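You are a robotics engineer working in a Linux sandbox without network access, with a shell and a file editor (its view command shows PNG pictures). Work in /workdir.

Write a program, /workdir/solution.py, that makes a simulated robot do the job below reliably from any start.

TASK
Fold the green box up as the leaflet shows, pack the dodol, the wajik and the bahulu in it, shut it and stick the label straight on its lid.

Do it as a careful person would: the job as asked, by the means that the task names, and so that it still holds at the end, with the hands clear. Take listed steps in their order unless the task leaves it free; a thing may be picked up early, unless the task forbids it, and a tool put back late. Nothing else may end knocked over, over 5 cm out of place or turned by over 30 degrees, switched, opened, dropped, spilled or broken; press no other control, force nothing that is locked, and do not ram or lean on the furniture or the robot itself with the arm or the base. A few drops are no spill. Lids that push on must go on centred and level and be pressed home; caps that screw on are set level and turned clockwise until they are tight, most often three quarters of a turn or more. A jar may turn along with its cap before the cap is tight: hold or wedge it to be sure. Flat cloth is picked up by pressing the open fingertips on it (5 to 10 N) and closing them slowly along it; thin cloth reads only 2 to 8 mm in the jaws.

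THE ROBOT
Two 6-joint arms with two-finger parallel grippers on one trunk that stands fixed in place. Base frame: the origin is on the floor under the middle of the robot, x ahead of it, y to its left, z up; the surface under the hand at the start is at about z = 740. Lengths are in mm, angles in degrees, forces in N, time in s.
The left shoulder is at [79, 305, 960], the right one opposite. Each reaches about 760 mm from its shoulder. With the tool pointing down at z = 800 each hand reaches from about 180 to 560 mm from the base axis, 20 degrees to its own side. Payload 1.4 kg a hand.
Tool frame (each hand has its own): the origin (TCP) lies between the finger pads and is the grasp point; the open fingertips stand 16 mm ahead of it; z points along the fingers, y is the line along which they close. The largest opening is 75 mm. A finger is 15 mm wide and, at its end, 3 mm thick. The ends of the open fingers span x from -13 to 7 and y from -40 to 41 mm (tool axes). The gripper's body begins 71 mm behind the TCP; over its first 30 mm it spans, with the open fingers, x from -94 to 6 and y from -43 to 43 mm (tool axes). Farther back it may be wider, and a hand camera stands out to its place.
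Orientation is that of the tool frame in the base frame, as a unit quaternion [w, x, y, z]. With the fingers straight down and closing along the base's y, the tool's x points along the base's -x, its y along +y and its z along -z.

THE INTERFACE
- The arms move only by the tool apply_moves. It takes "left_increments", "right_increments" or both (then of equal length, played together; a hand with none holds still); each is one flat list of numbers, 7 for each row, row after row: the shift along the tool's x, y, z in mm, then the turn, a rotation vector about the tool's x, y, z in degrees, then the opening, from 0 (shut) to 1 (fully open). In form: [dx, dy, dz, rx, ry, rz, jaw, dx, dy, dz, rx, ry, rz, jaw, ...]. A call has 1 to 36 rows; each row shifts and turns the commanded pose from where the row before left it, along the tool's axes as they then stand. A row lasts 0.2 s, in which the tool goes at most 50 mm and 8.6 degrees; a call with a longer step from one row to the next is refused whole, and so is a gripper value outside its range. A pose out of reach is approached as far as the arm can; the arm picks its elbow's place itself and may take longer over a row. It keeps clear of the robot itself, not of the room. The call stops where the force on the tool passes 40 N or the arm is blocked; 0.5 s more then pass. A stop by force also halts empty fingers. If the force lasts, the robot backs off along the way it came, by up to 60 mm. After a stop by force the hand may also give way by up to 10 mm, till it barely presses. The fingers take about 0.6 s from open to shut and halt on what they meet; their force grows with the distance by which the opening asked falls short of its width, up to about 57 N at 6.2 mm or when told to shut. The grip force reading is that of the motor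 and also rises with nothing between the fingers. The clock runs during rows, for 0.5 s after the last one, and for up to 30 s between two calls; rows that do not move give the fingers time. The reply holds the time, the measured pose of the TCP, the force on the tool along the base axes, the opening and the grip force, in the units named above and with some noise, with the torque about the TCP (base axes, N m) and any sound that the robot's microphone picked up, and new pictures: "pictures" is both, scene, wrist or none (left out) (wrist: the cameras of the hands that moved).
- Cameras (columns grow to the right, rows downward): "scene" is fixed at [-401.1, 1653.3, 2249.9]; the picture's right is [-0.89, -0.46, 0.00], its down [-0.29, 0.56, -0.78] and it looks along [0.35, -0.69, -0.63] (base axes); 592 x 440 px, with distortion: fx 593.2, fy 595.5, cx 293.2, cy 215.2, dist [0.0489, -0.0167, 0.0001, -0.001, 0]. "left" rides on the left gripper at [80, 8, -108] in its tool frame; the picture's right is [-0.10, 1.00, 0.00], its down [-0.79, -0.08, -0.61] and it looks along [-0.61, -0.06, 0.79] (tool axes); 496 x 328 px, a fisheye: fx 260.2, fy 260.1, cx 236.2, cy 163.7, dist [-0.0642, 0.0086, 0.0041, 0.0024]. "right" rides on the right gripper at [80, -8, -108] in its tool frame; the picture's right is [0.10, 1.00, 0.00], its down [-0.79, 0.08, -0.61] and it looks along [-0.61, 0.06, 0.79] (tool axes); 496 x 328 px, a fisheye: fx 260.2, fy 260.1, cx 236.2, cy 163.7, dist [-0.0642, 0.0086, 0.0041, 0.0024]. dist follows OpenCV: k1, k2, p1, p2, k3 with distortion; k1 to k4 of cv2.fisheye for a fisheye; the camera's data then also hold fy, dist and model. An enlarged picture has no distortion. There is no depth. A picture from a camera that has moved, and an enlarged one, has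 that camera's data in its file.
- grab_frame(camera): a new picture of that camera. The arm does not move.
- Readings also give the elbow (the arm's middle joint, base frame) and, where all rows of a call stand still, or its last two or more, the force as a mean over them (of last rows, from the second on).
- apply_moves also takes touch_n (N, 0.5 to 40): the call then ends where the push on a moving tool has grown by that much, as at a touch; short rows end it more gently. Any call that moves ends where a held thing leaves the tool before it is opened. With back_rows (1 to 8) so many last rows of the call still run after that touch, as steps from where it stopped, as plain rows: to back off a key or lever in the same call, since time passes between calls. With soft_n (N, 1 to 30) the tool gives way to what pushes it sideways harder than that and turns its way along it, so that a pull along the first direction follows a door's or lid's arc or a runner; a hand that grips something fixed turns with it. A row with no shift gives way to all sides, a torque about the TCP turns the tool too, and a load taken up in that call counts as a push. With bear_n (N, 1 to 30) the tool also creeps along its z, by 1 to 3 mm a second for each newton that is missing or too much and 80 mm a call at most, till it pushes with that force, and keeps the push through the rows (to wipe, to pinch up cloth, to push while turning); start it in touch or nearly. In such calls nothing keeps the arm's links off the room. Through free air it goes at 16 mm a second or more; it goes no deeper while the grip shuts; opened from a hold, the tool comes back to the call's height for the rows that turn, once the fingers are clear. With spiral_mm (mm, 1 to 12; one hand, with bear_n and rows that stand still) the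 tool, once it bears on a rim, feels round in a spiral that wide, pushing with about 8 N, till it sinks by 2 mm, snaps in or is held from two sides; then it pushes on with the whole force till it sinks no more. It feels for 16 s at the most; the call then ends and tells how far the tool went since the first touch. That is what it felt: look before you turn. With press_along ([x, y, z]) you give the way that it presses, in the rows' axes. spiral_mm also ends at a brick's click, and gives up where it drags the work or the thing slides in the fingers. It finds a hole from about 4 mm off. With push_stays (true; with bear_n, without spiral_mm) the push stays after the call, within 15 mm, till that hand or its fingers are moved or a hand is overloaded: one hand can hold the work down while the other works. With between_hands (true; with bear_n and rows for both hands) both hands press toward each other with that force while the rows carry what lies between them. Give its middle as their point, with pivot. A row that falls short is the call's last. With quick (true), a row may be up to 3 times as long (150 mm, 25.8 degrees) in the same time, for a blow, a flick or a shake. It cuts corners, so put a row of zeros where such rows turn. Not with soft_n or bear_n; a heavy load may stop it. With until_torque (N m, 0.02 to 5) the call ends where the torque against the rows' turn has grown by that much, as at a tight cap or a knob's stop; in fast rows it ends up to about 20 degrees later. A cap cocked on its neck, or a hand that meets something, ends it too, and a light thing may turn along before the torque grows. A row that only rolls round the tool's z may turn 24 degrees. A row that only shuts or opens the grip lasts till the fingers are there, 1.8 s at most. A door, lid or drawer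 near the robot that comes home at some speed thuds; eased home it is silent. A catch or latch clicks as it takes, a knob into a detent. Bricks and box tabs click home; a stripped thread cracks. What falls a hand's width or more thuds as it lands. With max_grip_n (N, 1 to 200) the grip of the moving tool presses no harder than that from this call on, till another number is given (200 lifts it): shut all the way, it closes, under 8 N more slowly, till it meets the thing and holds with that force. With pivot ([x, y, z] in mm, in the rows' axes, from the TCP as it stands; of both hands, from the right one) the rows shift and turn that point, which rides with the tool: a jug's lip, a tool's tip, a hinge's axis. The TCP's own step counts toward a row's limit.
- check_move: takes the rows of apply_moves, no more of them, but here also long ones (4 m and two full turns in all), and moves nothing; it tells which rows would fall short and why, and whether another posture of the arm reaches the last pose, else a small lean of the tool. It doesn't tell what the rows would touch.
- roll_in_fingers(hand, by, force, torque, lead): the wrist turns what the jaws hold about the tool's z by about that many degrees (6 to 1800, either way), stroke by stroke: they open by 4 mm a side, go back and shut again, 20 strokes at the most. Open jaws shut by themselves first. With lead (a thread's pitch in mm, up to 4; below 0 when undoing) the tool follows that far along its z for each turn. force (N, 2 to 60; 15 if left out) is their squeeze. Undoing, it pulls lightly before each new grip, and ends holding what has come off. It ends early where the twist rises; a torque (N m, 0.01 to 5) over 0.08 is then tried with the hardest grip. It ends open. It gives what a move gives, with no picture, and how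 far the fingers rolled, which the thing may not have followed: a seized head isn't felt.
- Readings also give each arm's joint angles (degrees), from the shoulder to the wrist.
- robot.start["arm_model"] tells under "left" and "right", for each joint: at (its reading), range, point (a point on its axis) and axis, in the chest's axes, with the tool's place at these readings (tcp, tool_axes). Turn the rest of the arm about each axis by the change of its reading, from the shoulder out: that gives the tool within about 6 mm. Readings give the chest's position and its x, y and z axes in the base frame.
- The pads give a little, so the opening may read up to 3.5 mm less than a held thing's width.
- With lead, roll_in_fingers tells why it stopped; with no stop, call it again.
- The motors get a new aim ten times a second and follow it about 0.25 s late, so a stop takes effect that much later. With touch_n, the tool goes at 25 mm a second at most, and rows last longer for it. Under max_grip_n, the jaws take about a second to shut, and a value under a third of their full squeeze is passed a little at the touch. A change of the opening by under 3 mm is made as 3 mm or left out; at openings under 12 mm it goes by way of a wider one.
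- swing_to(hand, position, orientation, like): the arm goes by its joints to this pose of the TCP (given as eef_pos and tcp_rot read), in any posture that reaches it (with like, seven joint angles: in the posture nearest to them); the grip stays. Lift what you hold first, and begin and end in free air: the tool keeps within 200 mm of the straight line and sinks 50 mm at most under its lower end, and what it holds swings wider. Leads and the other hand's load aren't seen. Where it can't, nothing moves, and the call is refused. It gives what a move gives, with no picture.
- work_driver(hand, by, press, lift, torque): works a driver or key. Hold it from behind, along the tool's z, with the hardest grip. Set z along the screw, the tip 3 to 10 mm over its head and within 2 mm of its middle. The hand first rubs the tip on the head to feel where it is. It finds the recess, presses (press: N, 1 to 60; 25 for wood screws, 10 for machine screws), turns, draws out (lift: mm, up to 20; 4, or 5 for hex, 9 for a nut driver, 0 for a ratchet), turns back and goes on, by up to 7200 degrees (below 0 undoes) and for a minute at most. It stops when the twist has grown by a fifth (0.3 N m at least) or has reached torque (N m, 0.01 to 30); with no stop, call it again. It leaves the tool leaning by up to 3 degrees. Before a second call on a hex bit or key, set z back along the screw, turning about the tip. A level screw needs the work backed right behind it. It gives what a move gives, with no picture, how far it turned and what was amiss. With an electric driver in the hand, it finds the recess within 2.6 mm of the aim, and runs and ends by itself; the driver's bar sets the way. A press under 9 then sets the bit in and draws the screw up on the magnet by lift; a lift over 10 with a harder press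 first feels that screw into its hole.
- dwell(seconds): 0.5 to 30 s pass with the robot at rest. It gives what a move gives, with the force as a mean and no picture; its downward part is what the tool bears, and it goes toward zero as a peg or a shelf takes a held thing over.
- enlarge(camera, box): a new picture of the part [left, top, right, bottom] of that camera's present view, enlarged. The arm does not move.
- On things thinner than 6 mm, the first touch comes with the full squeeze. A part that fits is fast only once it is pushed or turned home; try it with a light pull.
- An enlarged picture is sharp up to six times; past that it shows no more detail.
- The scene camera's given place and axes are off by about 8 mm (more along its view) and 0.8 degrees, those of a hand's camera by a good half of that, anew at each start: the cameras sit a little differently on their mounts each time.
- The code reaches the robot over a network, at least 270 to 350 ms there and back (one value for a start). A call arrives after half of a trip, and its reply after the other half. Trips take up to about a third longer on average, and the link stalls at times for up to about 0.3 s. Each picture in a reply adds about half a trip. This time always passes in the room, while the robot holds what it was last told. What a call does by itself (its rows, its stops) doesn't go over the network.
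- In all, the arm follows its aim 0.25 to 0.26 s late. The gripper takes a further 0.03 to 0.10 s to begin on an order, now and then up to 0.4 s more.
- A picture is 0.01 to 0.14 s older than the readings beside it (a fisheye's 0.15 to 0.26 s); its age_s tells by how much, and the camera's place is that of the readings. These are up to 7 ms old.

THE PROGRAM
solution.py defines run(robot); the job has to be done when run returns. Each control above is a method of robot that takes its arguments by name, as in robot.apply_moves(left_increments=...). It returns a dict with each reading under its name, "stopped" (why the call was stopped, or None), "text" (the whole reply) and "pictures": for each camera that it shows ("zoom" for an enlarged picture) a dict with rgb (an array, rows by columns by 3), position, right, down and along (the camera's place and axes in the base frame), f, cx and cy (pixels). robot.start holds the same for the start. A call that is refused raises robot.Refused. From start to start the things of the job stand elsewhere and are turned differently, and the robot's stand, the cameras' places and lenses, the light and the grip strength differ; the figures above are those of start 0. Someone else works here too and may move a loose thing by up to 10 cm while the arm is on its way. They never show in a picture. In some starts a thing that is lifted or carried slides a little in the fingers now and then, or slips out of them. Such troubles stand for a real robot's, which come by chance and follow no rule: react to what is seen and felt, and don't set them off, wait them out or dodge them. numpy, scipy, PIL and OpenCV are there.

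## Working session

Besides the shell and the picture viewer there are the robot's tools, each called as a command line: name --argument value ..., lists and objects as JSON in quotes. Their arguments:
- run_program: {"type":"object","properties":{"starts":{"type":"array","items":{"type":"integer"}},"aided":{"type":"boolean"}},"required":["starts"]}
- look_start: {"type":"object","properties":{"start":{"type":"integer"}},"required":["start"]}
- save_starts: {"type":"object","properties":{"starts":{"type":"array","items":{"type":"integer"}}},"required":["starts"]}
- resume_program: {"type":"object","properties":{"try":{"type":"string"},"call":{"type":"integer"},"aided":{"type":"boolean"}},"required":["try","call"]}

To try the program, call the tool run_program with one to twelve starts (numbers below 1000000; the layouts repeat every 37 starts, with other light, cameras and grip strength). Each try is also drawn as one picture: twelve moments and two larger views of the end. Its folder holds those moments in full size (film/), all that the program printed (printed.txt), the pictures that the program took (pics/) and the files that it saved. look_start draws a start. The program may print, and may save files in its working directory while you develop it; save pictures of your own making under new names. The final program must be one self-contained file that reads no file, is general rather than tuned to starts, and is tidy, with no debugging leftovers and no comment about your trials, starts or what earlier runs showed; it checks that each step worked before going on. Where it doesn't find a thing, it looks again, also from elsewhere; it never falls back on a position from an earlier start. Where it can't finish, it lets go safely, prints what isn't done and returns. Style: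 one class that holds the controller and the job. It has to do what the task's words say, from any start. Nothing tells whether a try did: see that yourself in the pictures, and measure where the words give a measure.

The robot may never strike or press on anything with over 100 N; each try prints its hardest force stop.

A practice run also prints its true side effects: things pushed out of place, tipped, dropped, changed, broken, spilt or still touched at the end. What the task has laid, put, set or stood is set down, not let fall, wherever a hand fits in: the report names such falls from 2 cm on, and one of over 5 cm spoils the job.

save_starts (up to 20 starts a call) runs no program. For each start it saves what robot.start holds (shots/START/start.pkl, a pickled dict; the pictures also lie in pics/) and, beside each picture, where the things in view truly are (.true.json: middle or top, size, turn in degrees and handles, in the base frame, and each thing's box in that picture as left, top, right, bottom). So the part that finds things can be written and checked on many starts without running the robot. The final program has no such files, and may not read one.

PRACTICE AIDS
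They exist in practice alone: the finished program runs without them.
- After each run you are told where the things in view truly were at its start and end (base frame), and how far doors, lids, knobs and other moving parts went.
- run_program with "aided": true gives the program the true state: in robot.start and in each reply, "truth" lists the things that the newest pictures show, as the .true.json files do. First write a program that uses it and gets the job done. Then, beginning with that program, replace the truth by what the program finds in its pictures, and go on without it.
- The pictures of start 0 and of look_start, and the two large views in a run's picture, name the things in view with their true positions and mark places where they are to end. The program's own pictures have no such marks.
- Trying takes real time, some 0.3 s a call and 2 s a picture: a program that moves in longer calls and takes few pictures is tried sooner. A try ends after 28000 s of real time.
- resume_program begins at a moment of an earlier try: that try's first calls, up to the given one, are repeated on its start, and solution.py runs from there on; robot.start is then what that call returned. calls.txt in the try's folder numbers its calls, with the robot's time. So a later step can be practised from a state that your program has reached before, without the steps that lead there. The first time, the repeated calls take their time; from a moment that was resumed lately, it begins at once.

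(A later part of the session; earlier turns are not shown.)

View /tmp/a.png

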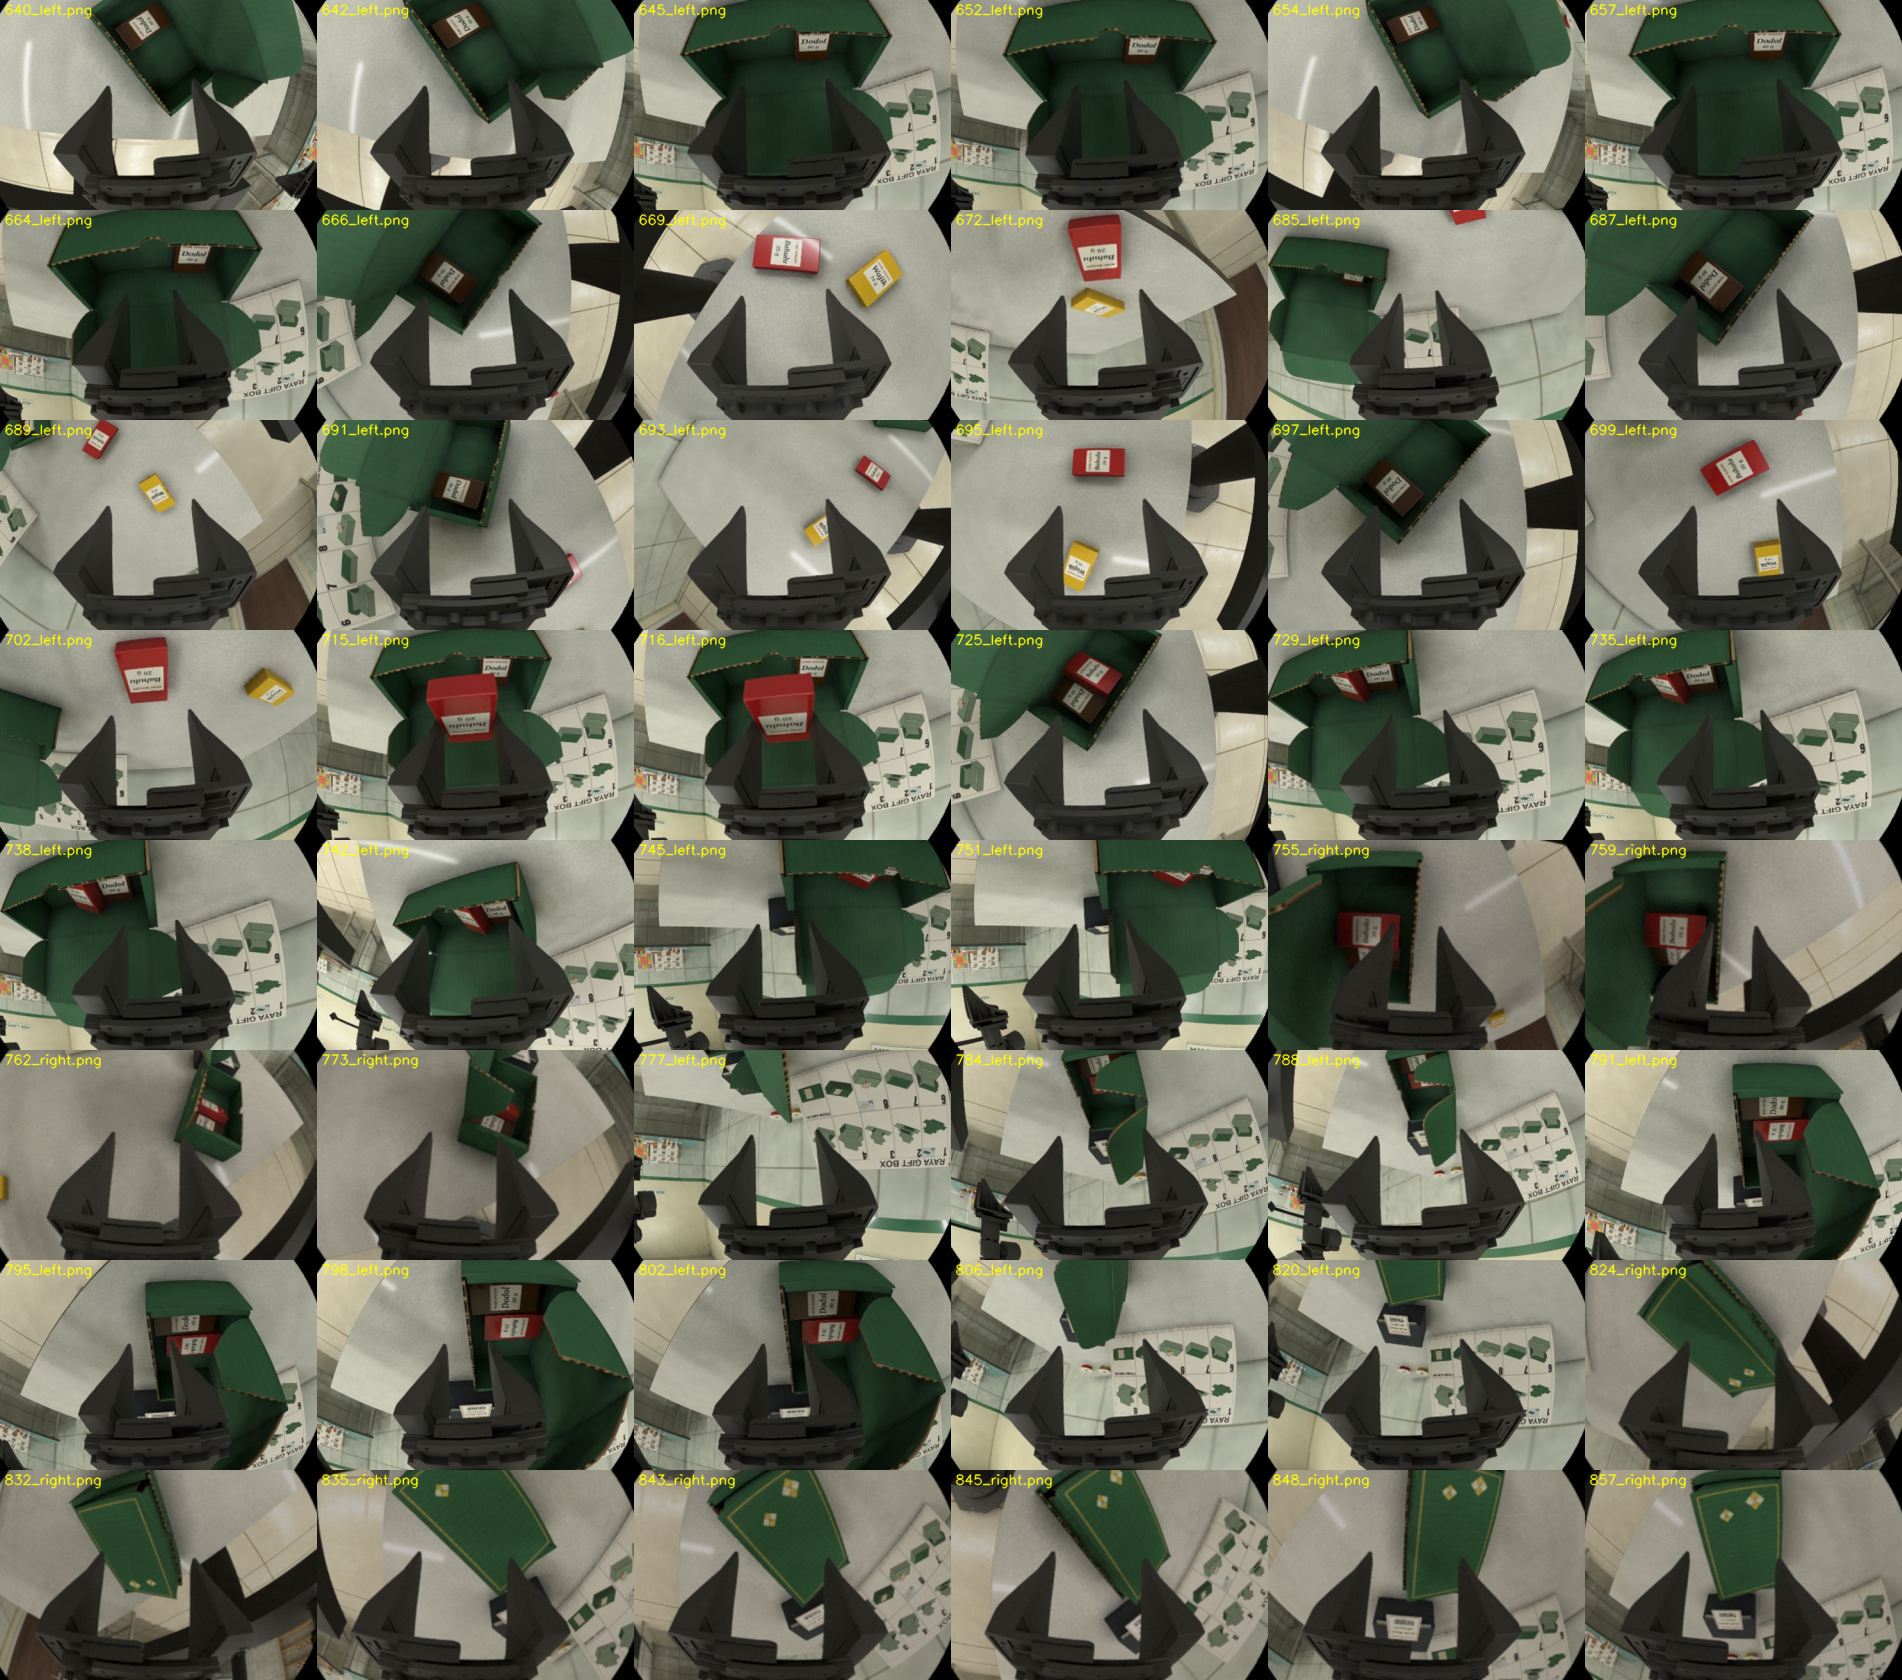

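View /tmp/b.png

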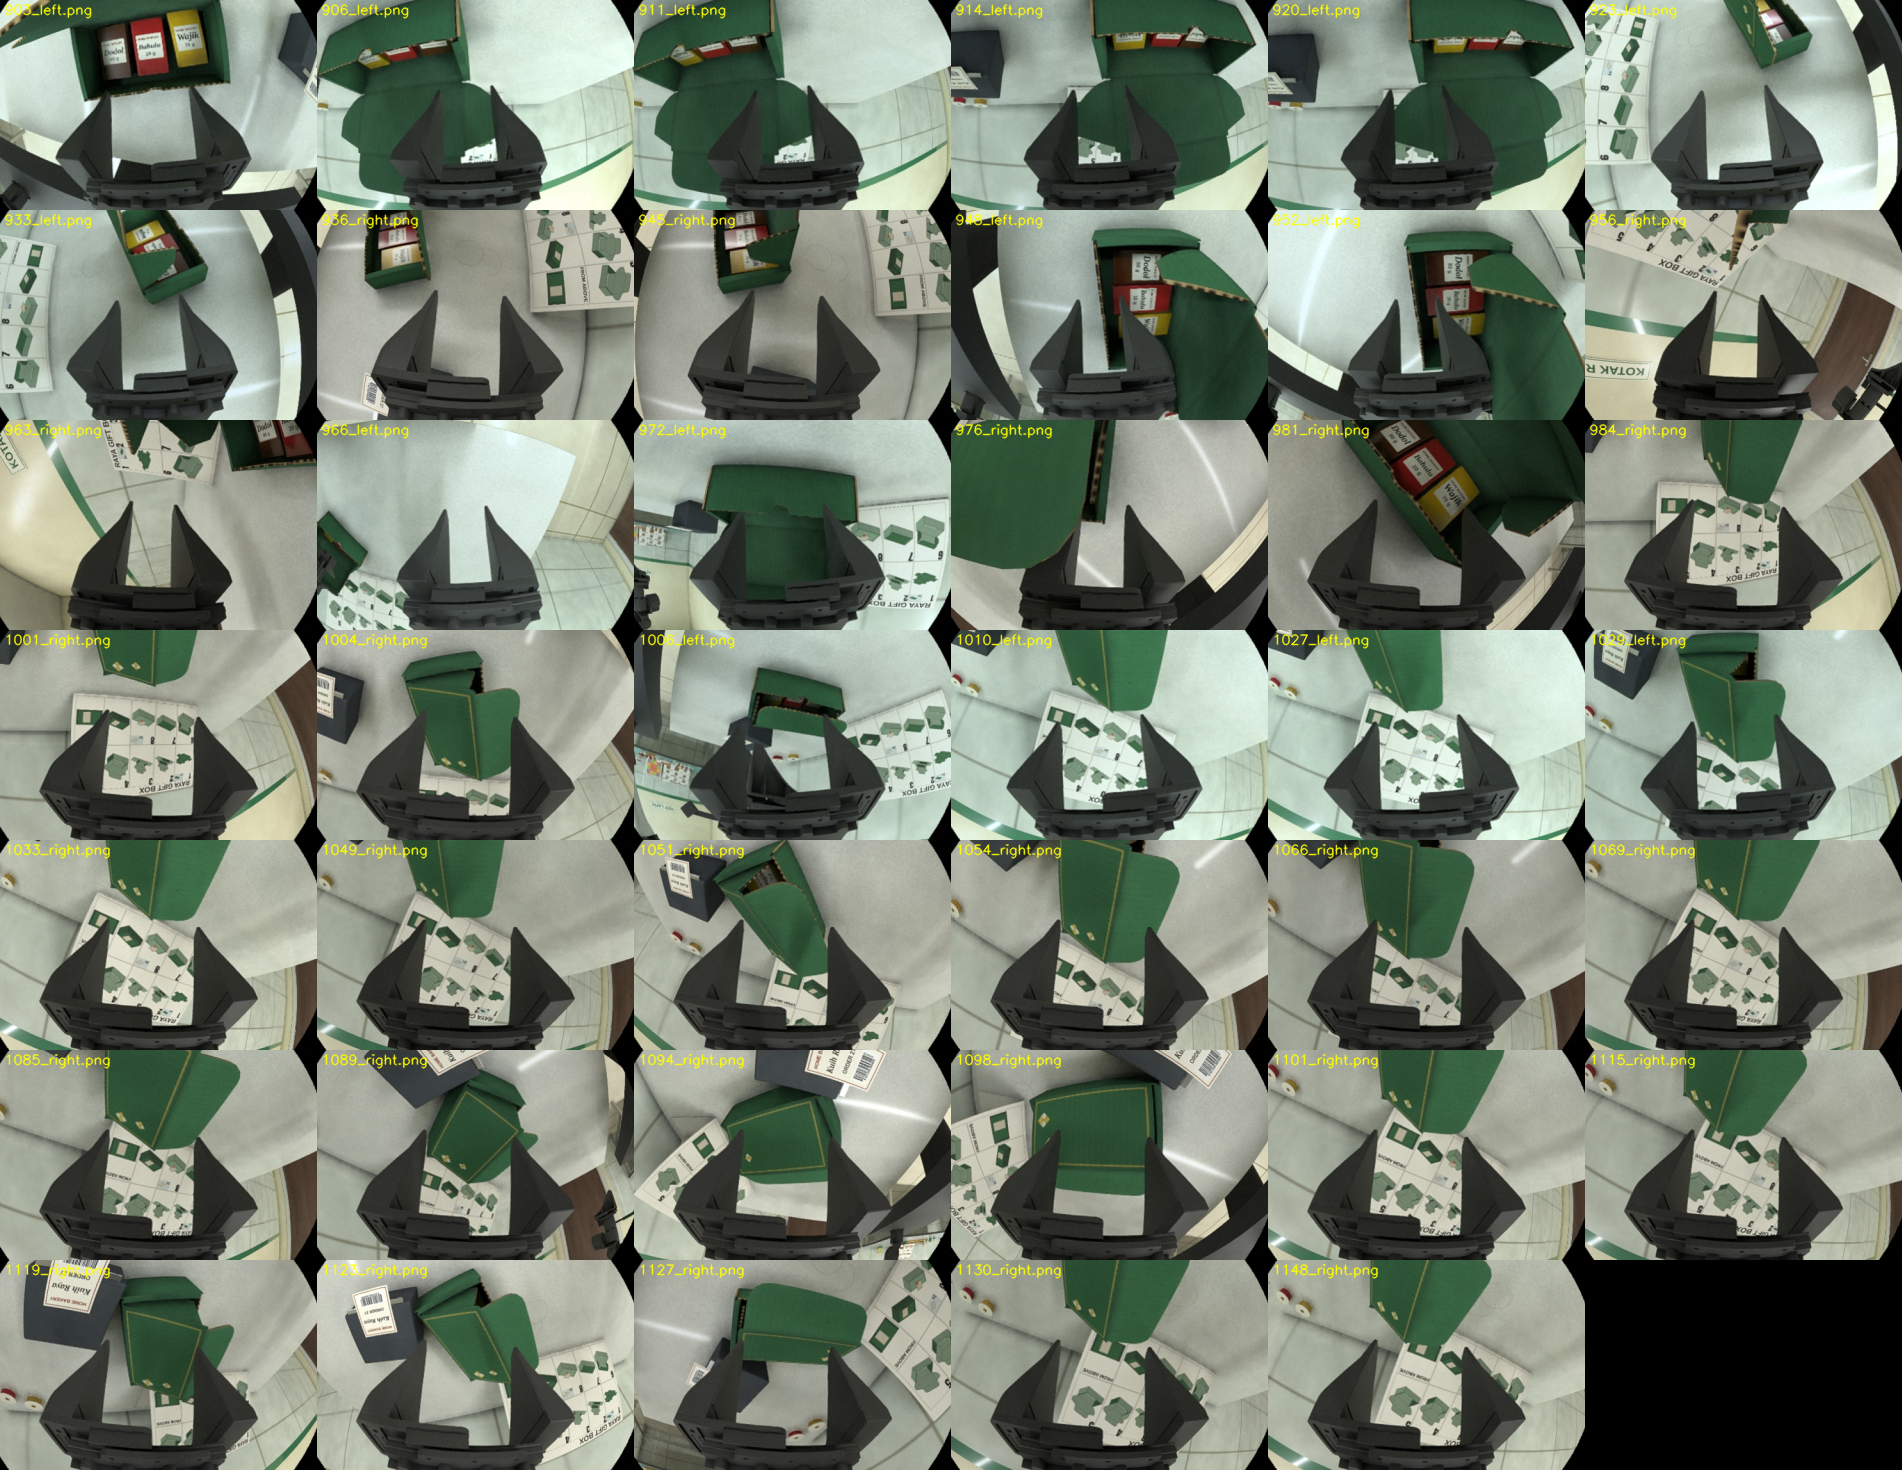

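```bash
cd /workdir && cat > /tmp/w.py <<'E'
import sys; sys.path[:0]=['/workdir','/tmp']
from meas2 import *
def blobs(p,v,fit,white):
    p.arms['left'].white=white; p.eye=lambda view,l=None: planar(400,0,0)@fit.eye; out=[]
    for name,mask in p.wrappers(v).items():
        mask=cv2.morphologyEx(np.uint8(mask)*v.free,cv2.MORPH_OPEN,np.ones((2,2),np.uint8))
        for place,sides in p.footprints(v,cv2.morphologyEx(mask,cv2.MORPH_CLOSE,np.ones((7,7),np.uint8))):
            far=norm(place[:3,3]-p.eye(v)[:3,3]); off=abs(sides-SWEET[:2]).max()/(4.2+.012*far)
            out.append(f'{name} at {(place[:2,3]-(400,0)).round()} sides {sides.round()} off {off:.1f}')
    del p.eye; return out
if __name__=='__main__':
    p=packer()
    for f in sorted(glob.glob('/tmp/m_1*.pkl')):
        v,fit,white=pickle.load(open(f,'rb'))
        if fit.share>.3: print(f[7:-4],blobs(p,v,fit,white))
    white=pickle.load(open('/tmp/m_164_640.pkl','rb'))[2]; print(white); ims=[]
    for n in (611,630,631,640,642):
        for f in glob.glob(f'runs/048_start164/pics/{n}_left.png'):
            p.packed={'dodol':shift(0,0,3)}; v,fit=fit2(p,f); print(n,'%.2f'%fit.share,blobs(p,v,fit,white))
            W=p.wrappers(v); im=cv2.imread(f); ims.append(im.copy()); im[W['wajik']]=(255,0,255); im[W['dodol']]=(255,255,0); ims.append(im)
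    from mont import mont; mont(ims,'/tmp/a.png',4,.95)
E
python3 /tmp/w.py; ls runs/048_start164/pics | grep png | awk -F_ '$1>=600 && $1<=642' | tr '\n' ' '
g() { for n in "${@:2}"; do ls runs/048_start$1/pics/${n}_*.png; done; }; python3 mont.py /tmp/b.png 4 0.95 $(g 172 933 945 956 963 976 981 984 1001 1004 1006 1029 1051 1089 1123 1127 1148)
```

```text
163_479 ['dodol at [-35.   9.] sides [46. 81.] off 0.5']
163_508 ['dodol at [-36.  10.] sides [45. 82.] off 0.3', 'wajik at [38. 11.] sides [50. 89.] off 0.5']
163_550 ['dodol at [-55.   9.] sides [51. 90.] off 0.6', 'wajik at [56.  7.] sides [52. 89.] off 0.7', 'bahulu at [0. 7.] sides [53. 85.] off 0.9']
164_640 ['dodol at [-31.   2.] sides [45. 81.] off 0.6']
164_725 ['dodol at [-49.   6.] sides [50. 83.] off 0.5', 'bahulu at [ 0. 11.] sides [50. 92.] off 0.9']
165_540 ['dodol at [-31.   6.] sides [45. 83.] off 0.3', 'wajik at [37.  8.] sides [50. 88.] off 0.6', 'bahulu at [-111. -175.] sides [45. 85.] off 0.1']
165_612 ['bahulu at [3. 9.] sides [52. 87.] off 0.7']
167_536 ['dodol at [-36.   1.] sides [45. 85.] off 0.1']
167_578 ['dodol at [-37.   3.] sides [44. 82.] off 0.5', 'wajik at [33.  8.] sides [49. 86.] off 0.4']
167_621 ['dodol at [175.  61.] sides [  7. 132.] off 5.6', 'dodol at [-60.   2.] sides [47. 84.] off 0.2', 'dodol at [47. 60.] sides [  8. 105.] off 4.9', 'wajik at [256.  61.] sides [ 7. 89.] off 4.4', 'wajik at [54. 13.] sides [102. 185.] off 12.9', 'bahulu at [-6.  4.] sides [50. 87.] off 0.5']
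168_750 ['dodol at [-33.   7.] sides [47. 84.] off 0.2']
168_779 ['dodol at [-32.   5.] sides [47. 83.] off 0.2', 'wajik at [47. -0.] sides [ 73. 102.] off 3.5']
168_823 ['dodol at [-55.   5.] sides [48. 82.] off 0.4', 'wajik at [-32. -52.] sides [  5. 172.] off 12.1', 'wajik at [59.  7.] sides [51. 88.] off 0.7', 'bahulu at [1. 6.] sides [52. 85.] off 0.8']
169_584 ['dodol at [-33.   5.] sides [44. 81.] off 0.5', 'wajik at [35.  3.] sides [48. 86.] off 0.3', 'bahulu at [-192.   48.] sides [46. 72.] off 1.5']
169_657 ['dodol at [-53.   8.] sides [50. 87.] off 0.6', 'wajik at [57.  7.] sides [50. 89.] off 0.6', 'bahulu at [2. 8.] sides [51. 88.] off 0.6']
170_555 ['dodol at [-35.  -0.] sides [46. 85.] off 0.0', 'wajik at [-335.   90.] sides [47. 85.] off 0.1', 'bahulu at [-384.  -79.] sides [45. 84.] off 0.1']
170_636 ['dodol at [-33.   1.] sides [42. 84.] off 0.5', 'wajik at [35.  4.] sides [49. 89.] off 0.5', 'bahulu at [-380.  -77.] sides [44. 80.] off 0.5']
170_679 ['dodol at [-51.   2.] sides [50. 85.] off 0.5', 'bahulu at [2. 2.] sides [50. 88.] off 0.6']
171_568 ['dodol at [-35.   6.] sides [46. 80.] off 0.6']
171_599 ['dodol at [-32.   7.] sides [46. 84.] off 0.2', 'wajik at [37.  3.] sides [ 49. 100.] off 1.9']
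171_639 ['dodol at [-56.   7.] sides [49. 85.] off 0.4', 'wajik at [54.  7.] sides [50. 88.] off 0.5', 'bahulu at [-1.  3.] sides [51. 86.] off 0.6']
172_829 ['dodol at [302.  33.] sides [  7. 124.] off 4.0', 'dodol at [-18.  -2.] sides [ 85. 221.] off 17.4', 'wajik at [383.  34.] sides [ 9. 89.] off 3.5', 'wajik at [193.  35.] sides [ 11. 110.] off 3.9', 'wajik at [-3. 34.] sides [ 19. 247.] off 20.7']
172_861 ['dodol at [-31.  -1.] sides [44. 83.] off 0.3', 'wajik at [37.  3.] sides [49. 87.] off 0.4']
172_903 ['dodol at [-55.   7.] sides [43. 74.] off 1.5', 'wajik at [58.  7.] sides [51. 88.] off 0.6', 'bahulu at [-3.  0.] sides [57. 87.] off 1.4']
173_526 ['dodol at [-34.   7.] sides [45. 84.] off 0.2']
173_557 ['dodol at [-36.   3.] sides [48. 86.] off 0.2', 'wajik at [37. -4.] sides [48. 89.] off 0.6']
173_600 ['dodol at [-55.  10.] sides [49. 84.] off 0.4', 'bahulu at [-0.  5.] sides [51. 88.] off 0.7']
[177. 177. 158.]
611 0.79 []
630 0.86 ['dodol at [-19.  86.] sides [113. 136.] off 8.6', 'wajik at [-69. 221.] sides [21. 66.] off 2.7']
631 0.86 ['dodol at [-19.  86.] sides [113. 139.] off 8.6', 'wajik at [-20. 218.] sides [ 62. 109.] off 2.6']
640 0.48 ['dodol at [-31.   2.] sides [45. 81.] off 0.6']
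642 0.50 ['dodol at [-32.   5.] sides [44. 82.] off 0.4']
600_left.png 609_left.png 611_left.png 613_left.png 617_left.png 630_left.png 631_left.png 640_left.png 642_left.png 
```

View /tmp/a.png

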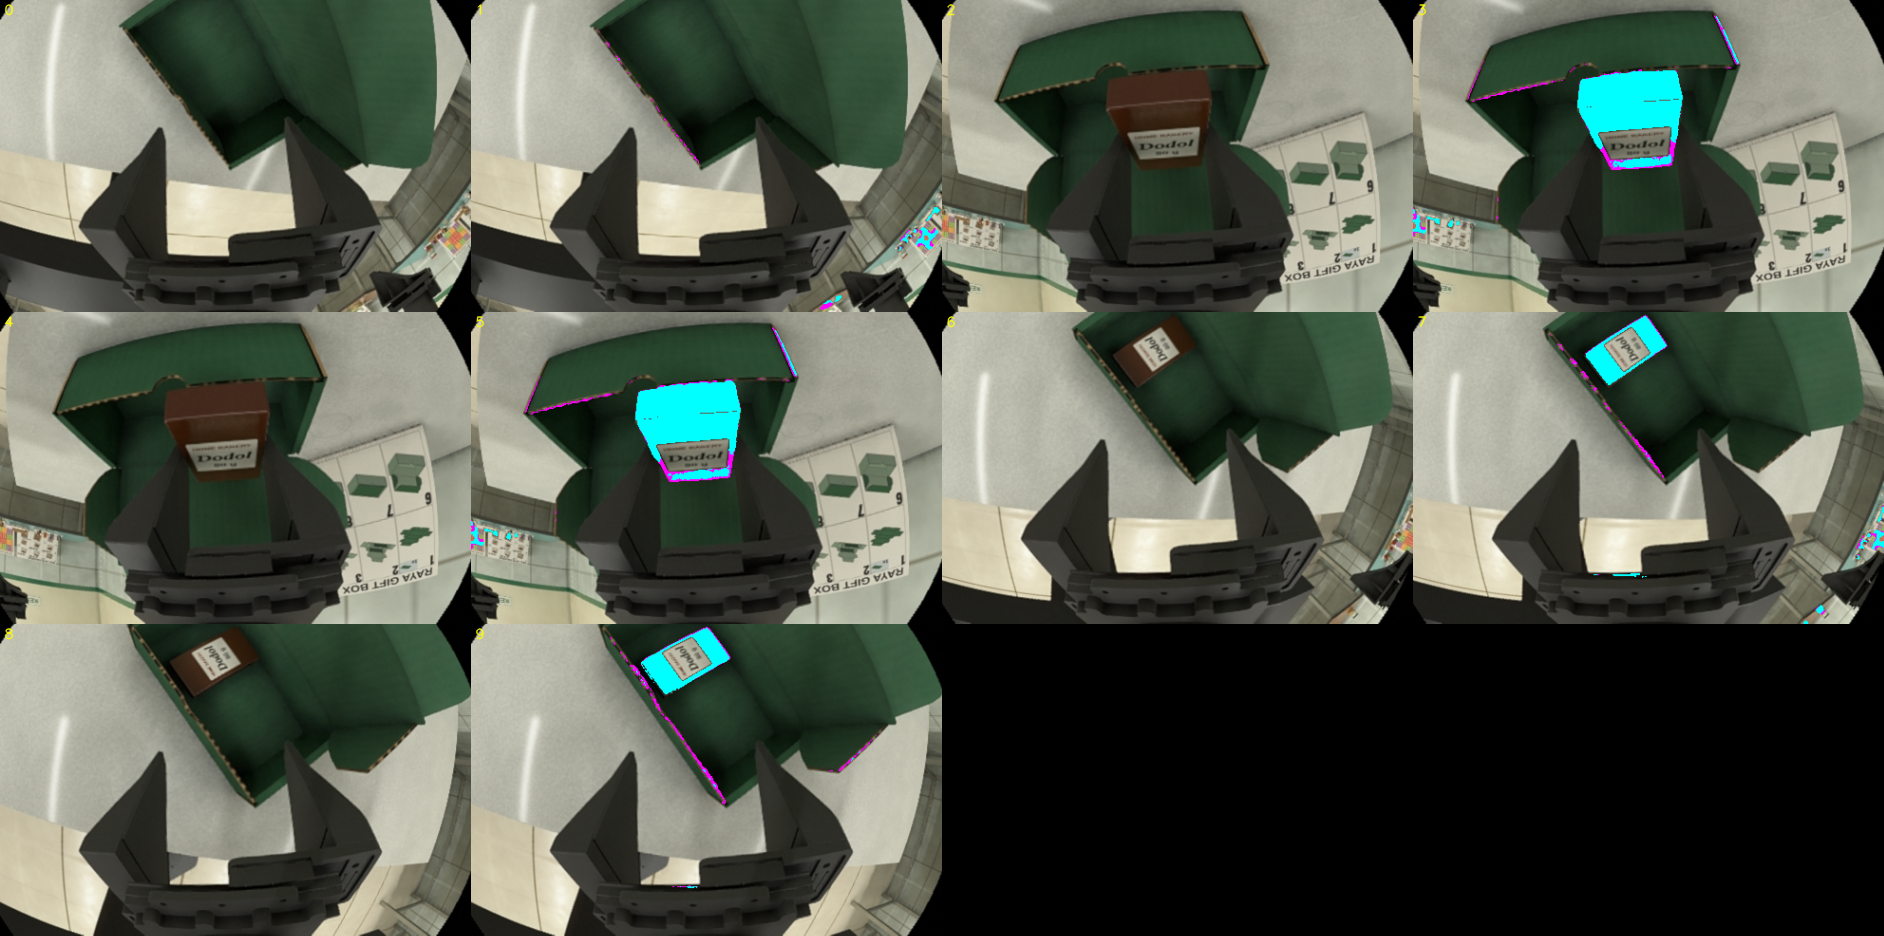

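View /tmp/b.png

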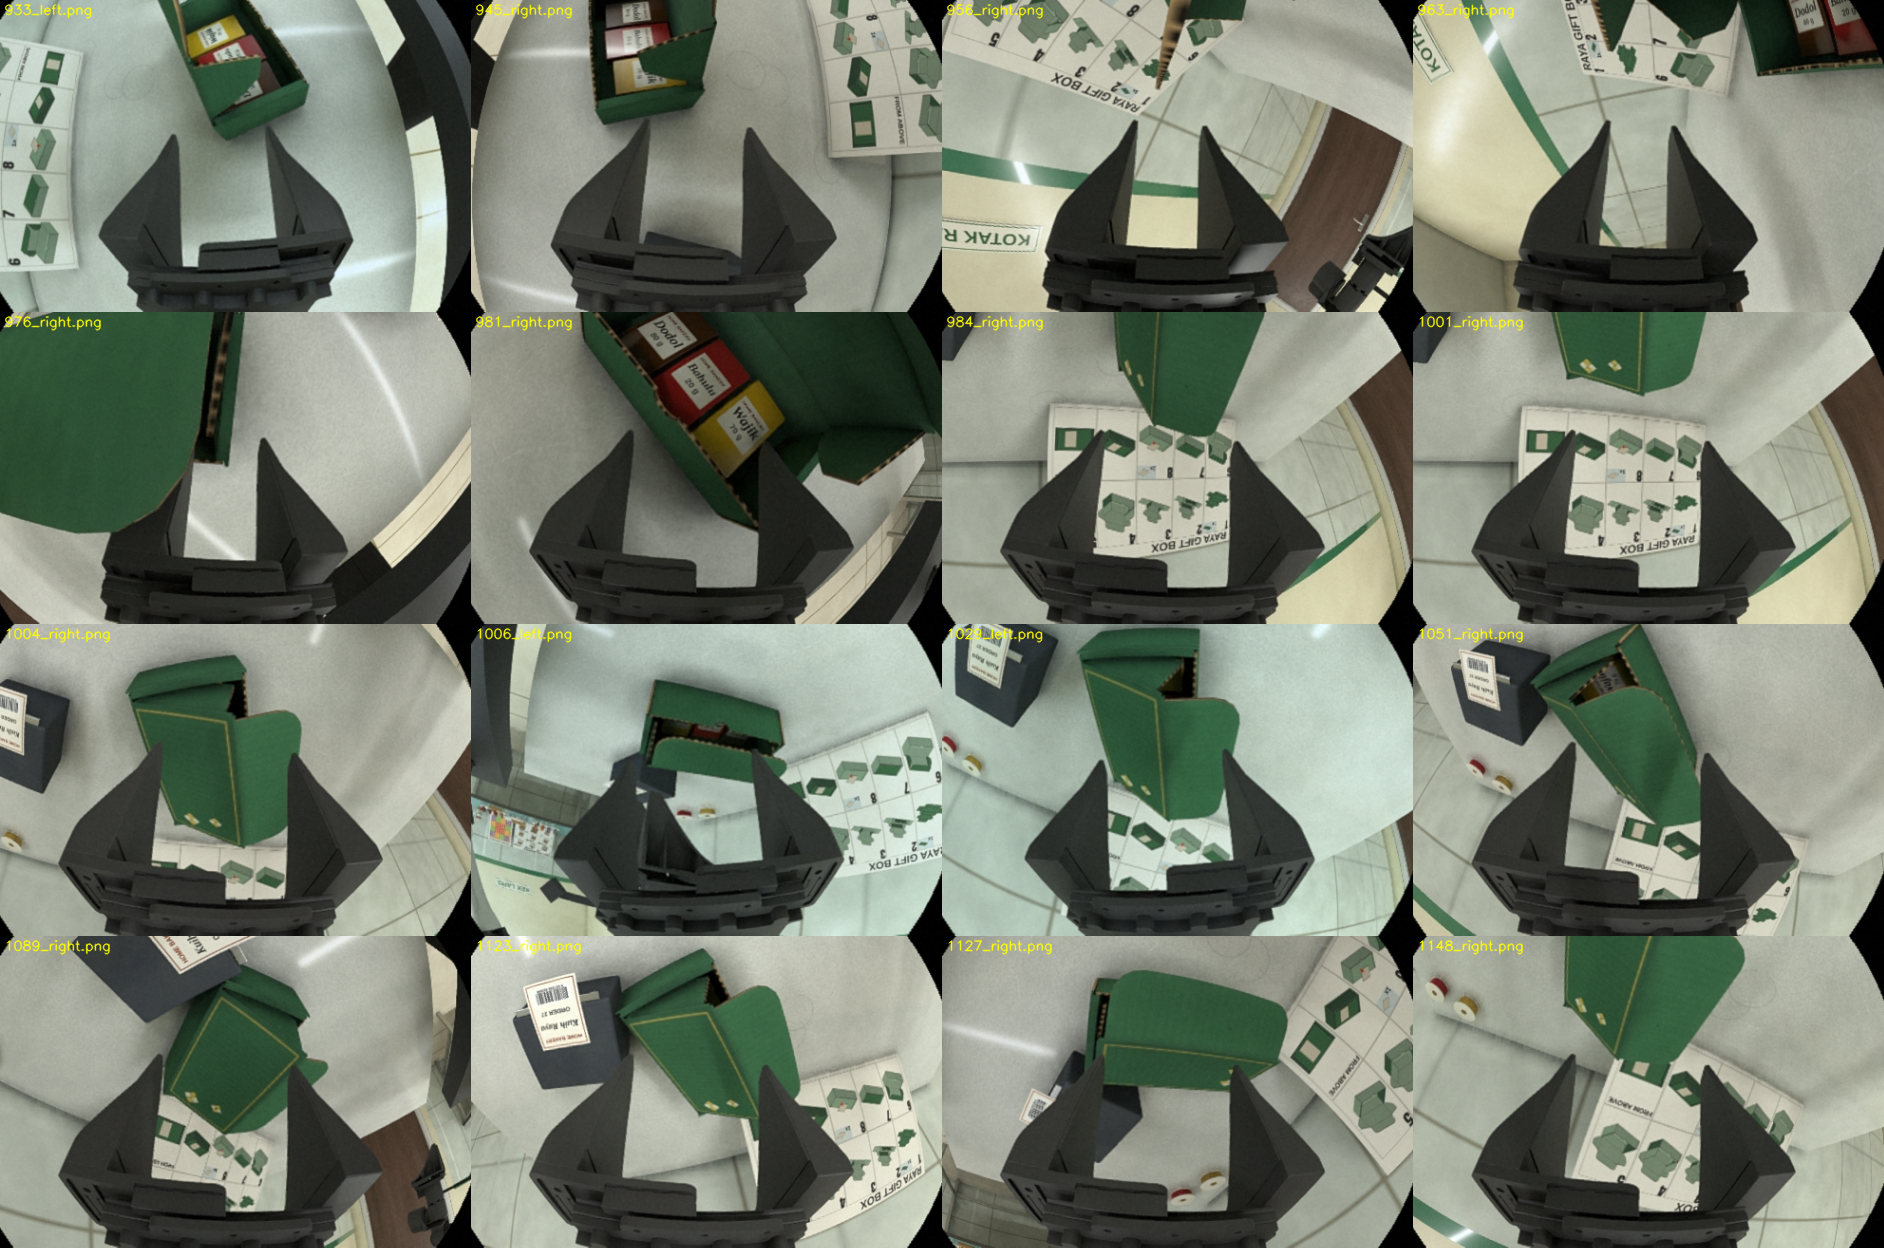

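```bash
cd /workdir && cat > /tmp/seq2.py <<'E'
import sys,glob,os; sys.path[:0]=['/workdir']
from mont import mont
s,a,b,n=map(int,sys.argv[1:5]); num=lambda f:int(os.path.basename(f).split('_')[0])
F=sorted((f for f in glob.glob(f'/workdir/runs/048_start{s}/pics/*.png') if a<=num(f)<=b),key=num); print(len(F)); mont(F[:n],sys.argv[5],6,0.62)
E
python3 /tmp/seq2.py 166 44 200 36 /tmp/a.png; python3 /tmp/seq2.py 173 600 900 30 /tmp/b.png; cut -c1-150 runs/048_start166/printed.txt | uniq -c; awk '{printf "%s:%s:%s ", $1,$2,substr($4,1,2)}' runs/048_start166/calls.txt | cut -c500-2400; sed -n '/def fold_tray/,$p' src/40_fold.py
```

```text
42
48
      3 trying again: the flap is not in the fingers
      1 not done: the box is not folded
.2:gr 48:102.2:ap 49:102.5:gr 50:105.7:ap 51:106.0:gr 52:109.7:ap 53:110.0:gr 54:112.0:ap 55:112.3:gr 56:116.6:ap 57:124.4:ap 58:124.7:gr 59:131.2:ap 60:131.5:gr 61:134.4:ap 62:134.7:gr 63:138.3:ap 64:138.6:gr 65:140.9:ap 66:141.2:gr 67:147.5:ap 68:147.8:ch 69:148.1:gr 70:150.6:ap 71:151.6:ap 72:152.6:ap 73:155.4:ap 74:163.9:ap 75:172.7:dw 76:175.7:ap 77:176.0:gr 78:179.3:ap 79:179.6:ch 80:179.8:gr 81:183.1:ap 82:186.1:ap 83:189.7:ap 84:190.8:ap 85:209.6:dw 86:212.4:ap 87:214.8:ap 88:215.1:gr 89:216.5:sw 90:218.8:ap 91:219.1:gr 92:224.5:ap 93:224.8:ch 94:225.1:gr 95:227.6:ap 96:228.7:ap 97:229.7:ap 98:232.5:ap 99:240.2:ap 100:249.1:dw 101:251.7:ap 102:252.0:gr 103:256.3:ap 104:260.8:ap 105:261.1:ch 106:261.4:gr 107:264.9:ap 108:270.7:ap 109:273.4:ap 110:273.7:gr 111:278.8:ap 112:283.0:ap 113:283.4:ch 114:283.6:gr 115:286.1:ap 116:287.1:ap 117:288.1:ap 118:290.9:ap 119:298.1:ap 120:306.9:dw 121:309.7:ap 122:310.0:gr 123:315.6:ap 124:315.9:gr 125:322.2:ap 126:325.3:ap 127:325.6:gr 128:334.2:ap 129:334.5:gr 130:339.3:ap 131:339.6:gr 132:344.9:ap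 133:345.2:gr 134:350.9:ap 135:351.2:gr 136:358.5:ap 137:360.3:ap 138:360.6:gr 139:367.0:ap 140:369.8:ap 141:370.1:gr 142:377.1:ap 143:377.4:ch 144:377.7:gr 145:382.7:ap 146:383.8:ap 147:384.8:ap 148:387.6:ap 149:396.4:ap 150:405.2:dw 151:408.2:ap 152:408.5:gr 153:413.2:ap 154:413.6:gr 155:419.2:ap 156:422.6:ap 157:422.9:gr 158:430.6:ap 159:430.9:gr 160:437.3:ap 161:437.6:gr 162:442.8:ap 163:443.1:gr 164:446.8:ap 165:447.1:gr 166:454.2:ap 167:454.5:gr 168:461.1:ap 169:461.4:gr 170:476.1:ap 171:476.4:ch 172:476.7:gr 173:484.2:ap 174:485.7:ap 175:487.1:ap 176:488.9:ap 177:489.2:gr 178:495.5:ap 179:495.8:gr 180:503.3:ap 181:505.9:ap 182:506.2:gr 183:515.2:ap 184:517.4:ap 185:517.7:gr 186:524.7:ap 187:525.0:gr 188:530.8:ap 189:534.6:ap 190:534.9:gr 191:542.8:ap 192:543.1:gr 193:550.7:ap 194:551.0:gr 195:558.0:ap 196:558.3:gr 197:574.3:
    def fold_tray(self):
        steps = self.folding_steps()
        if steps:
            self.advance(steps)
        return not steps
```

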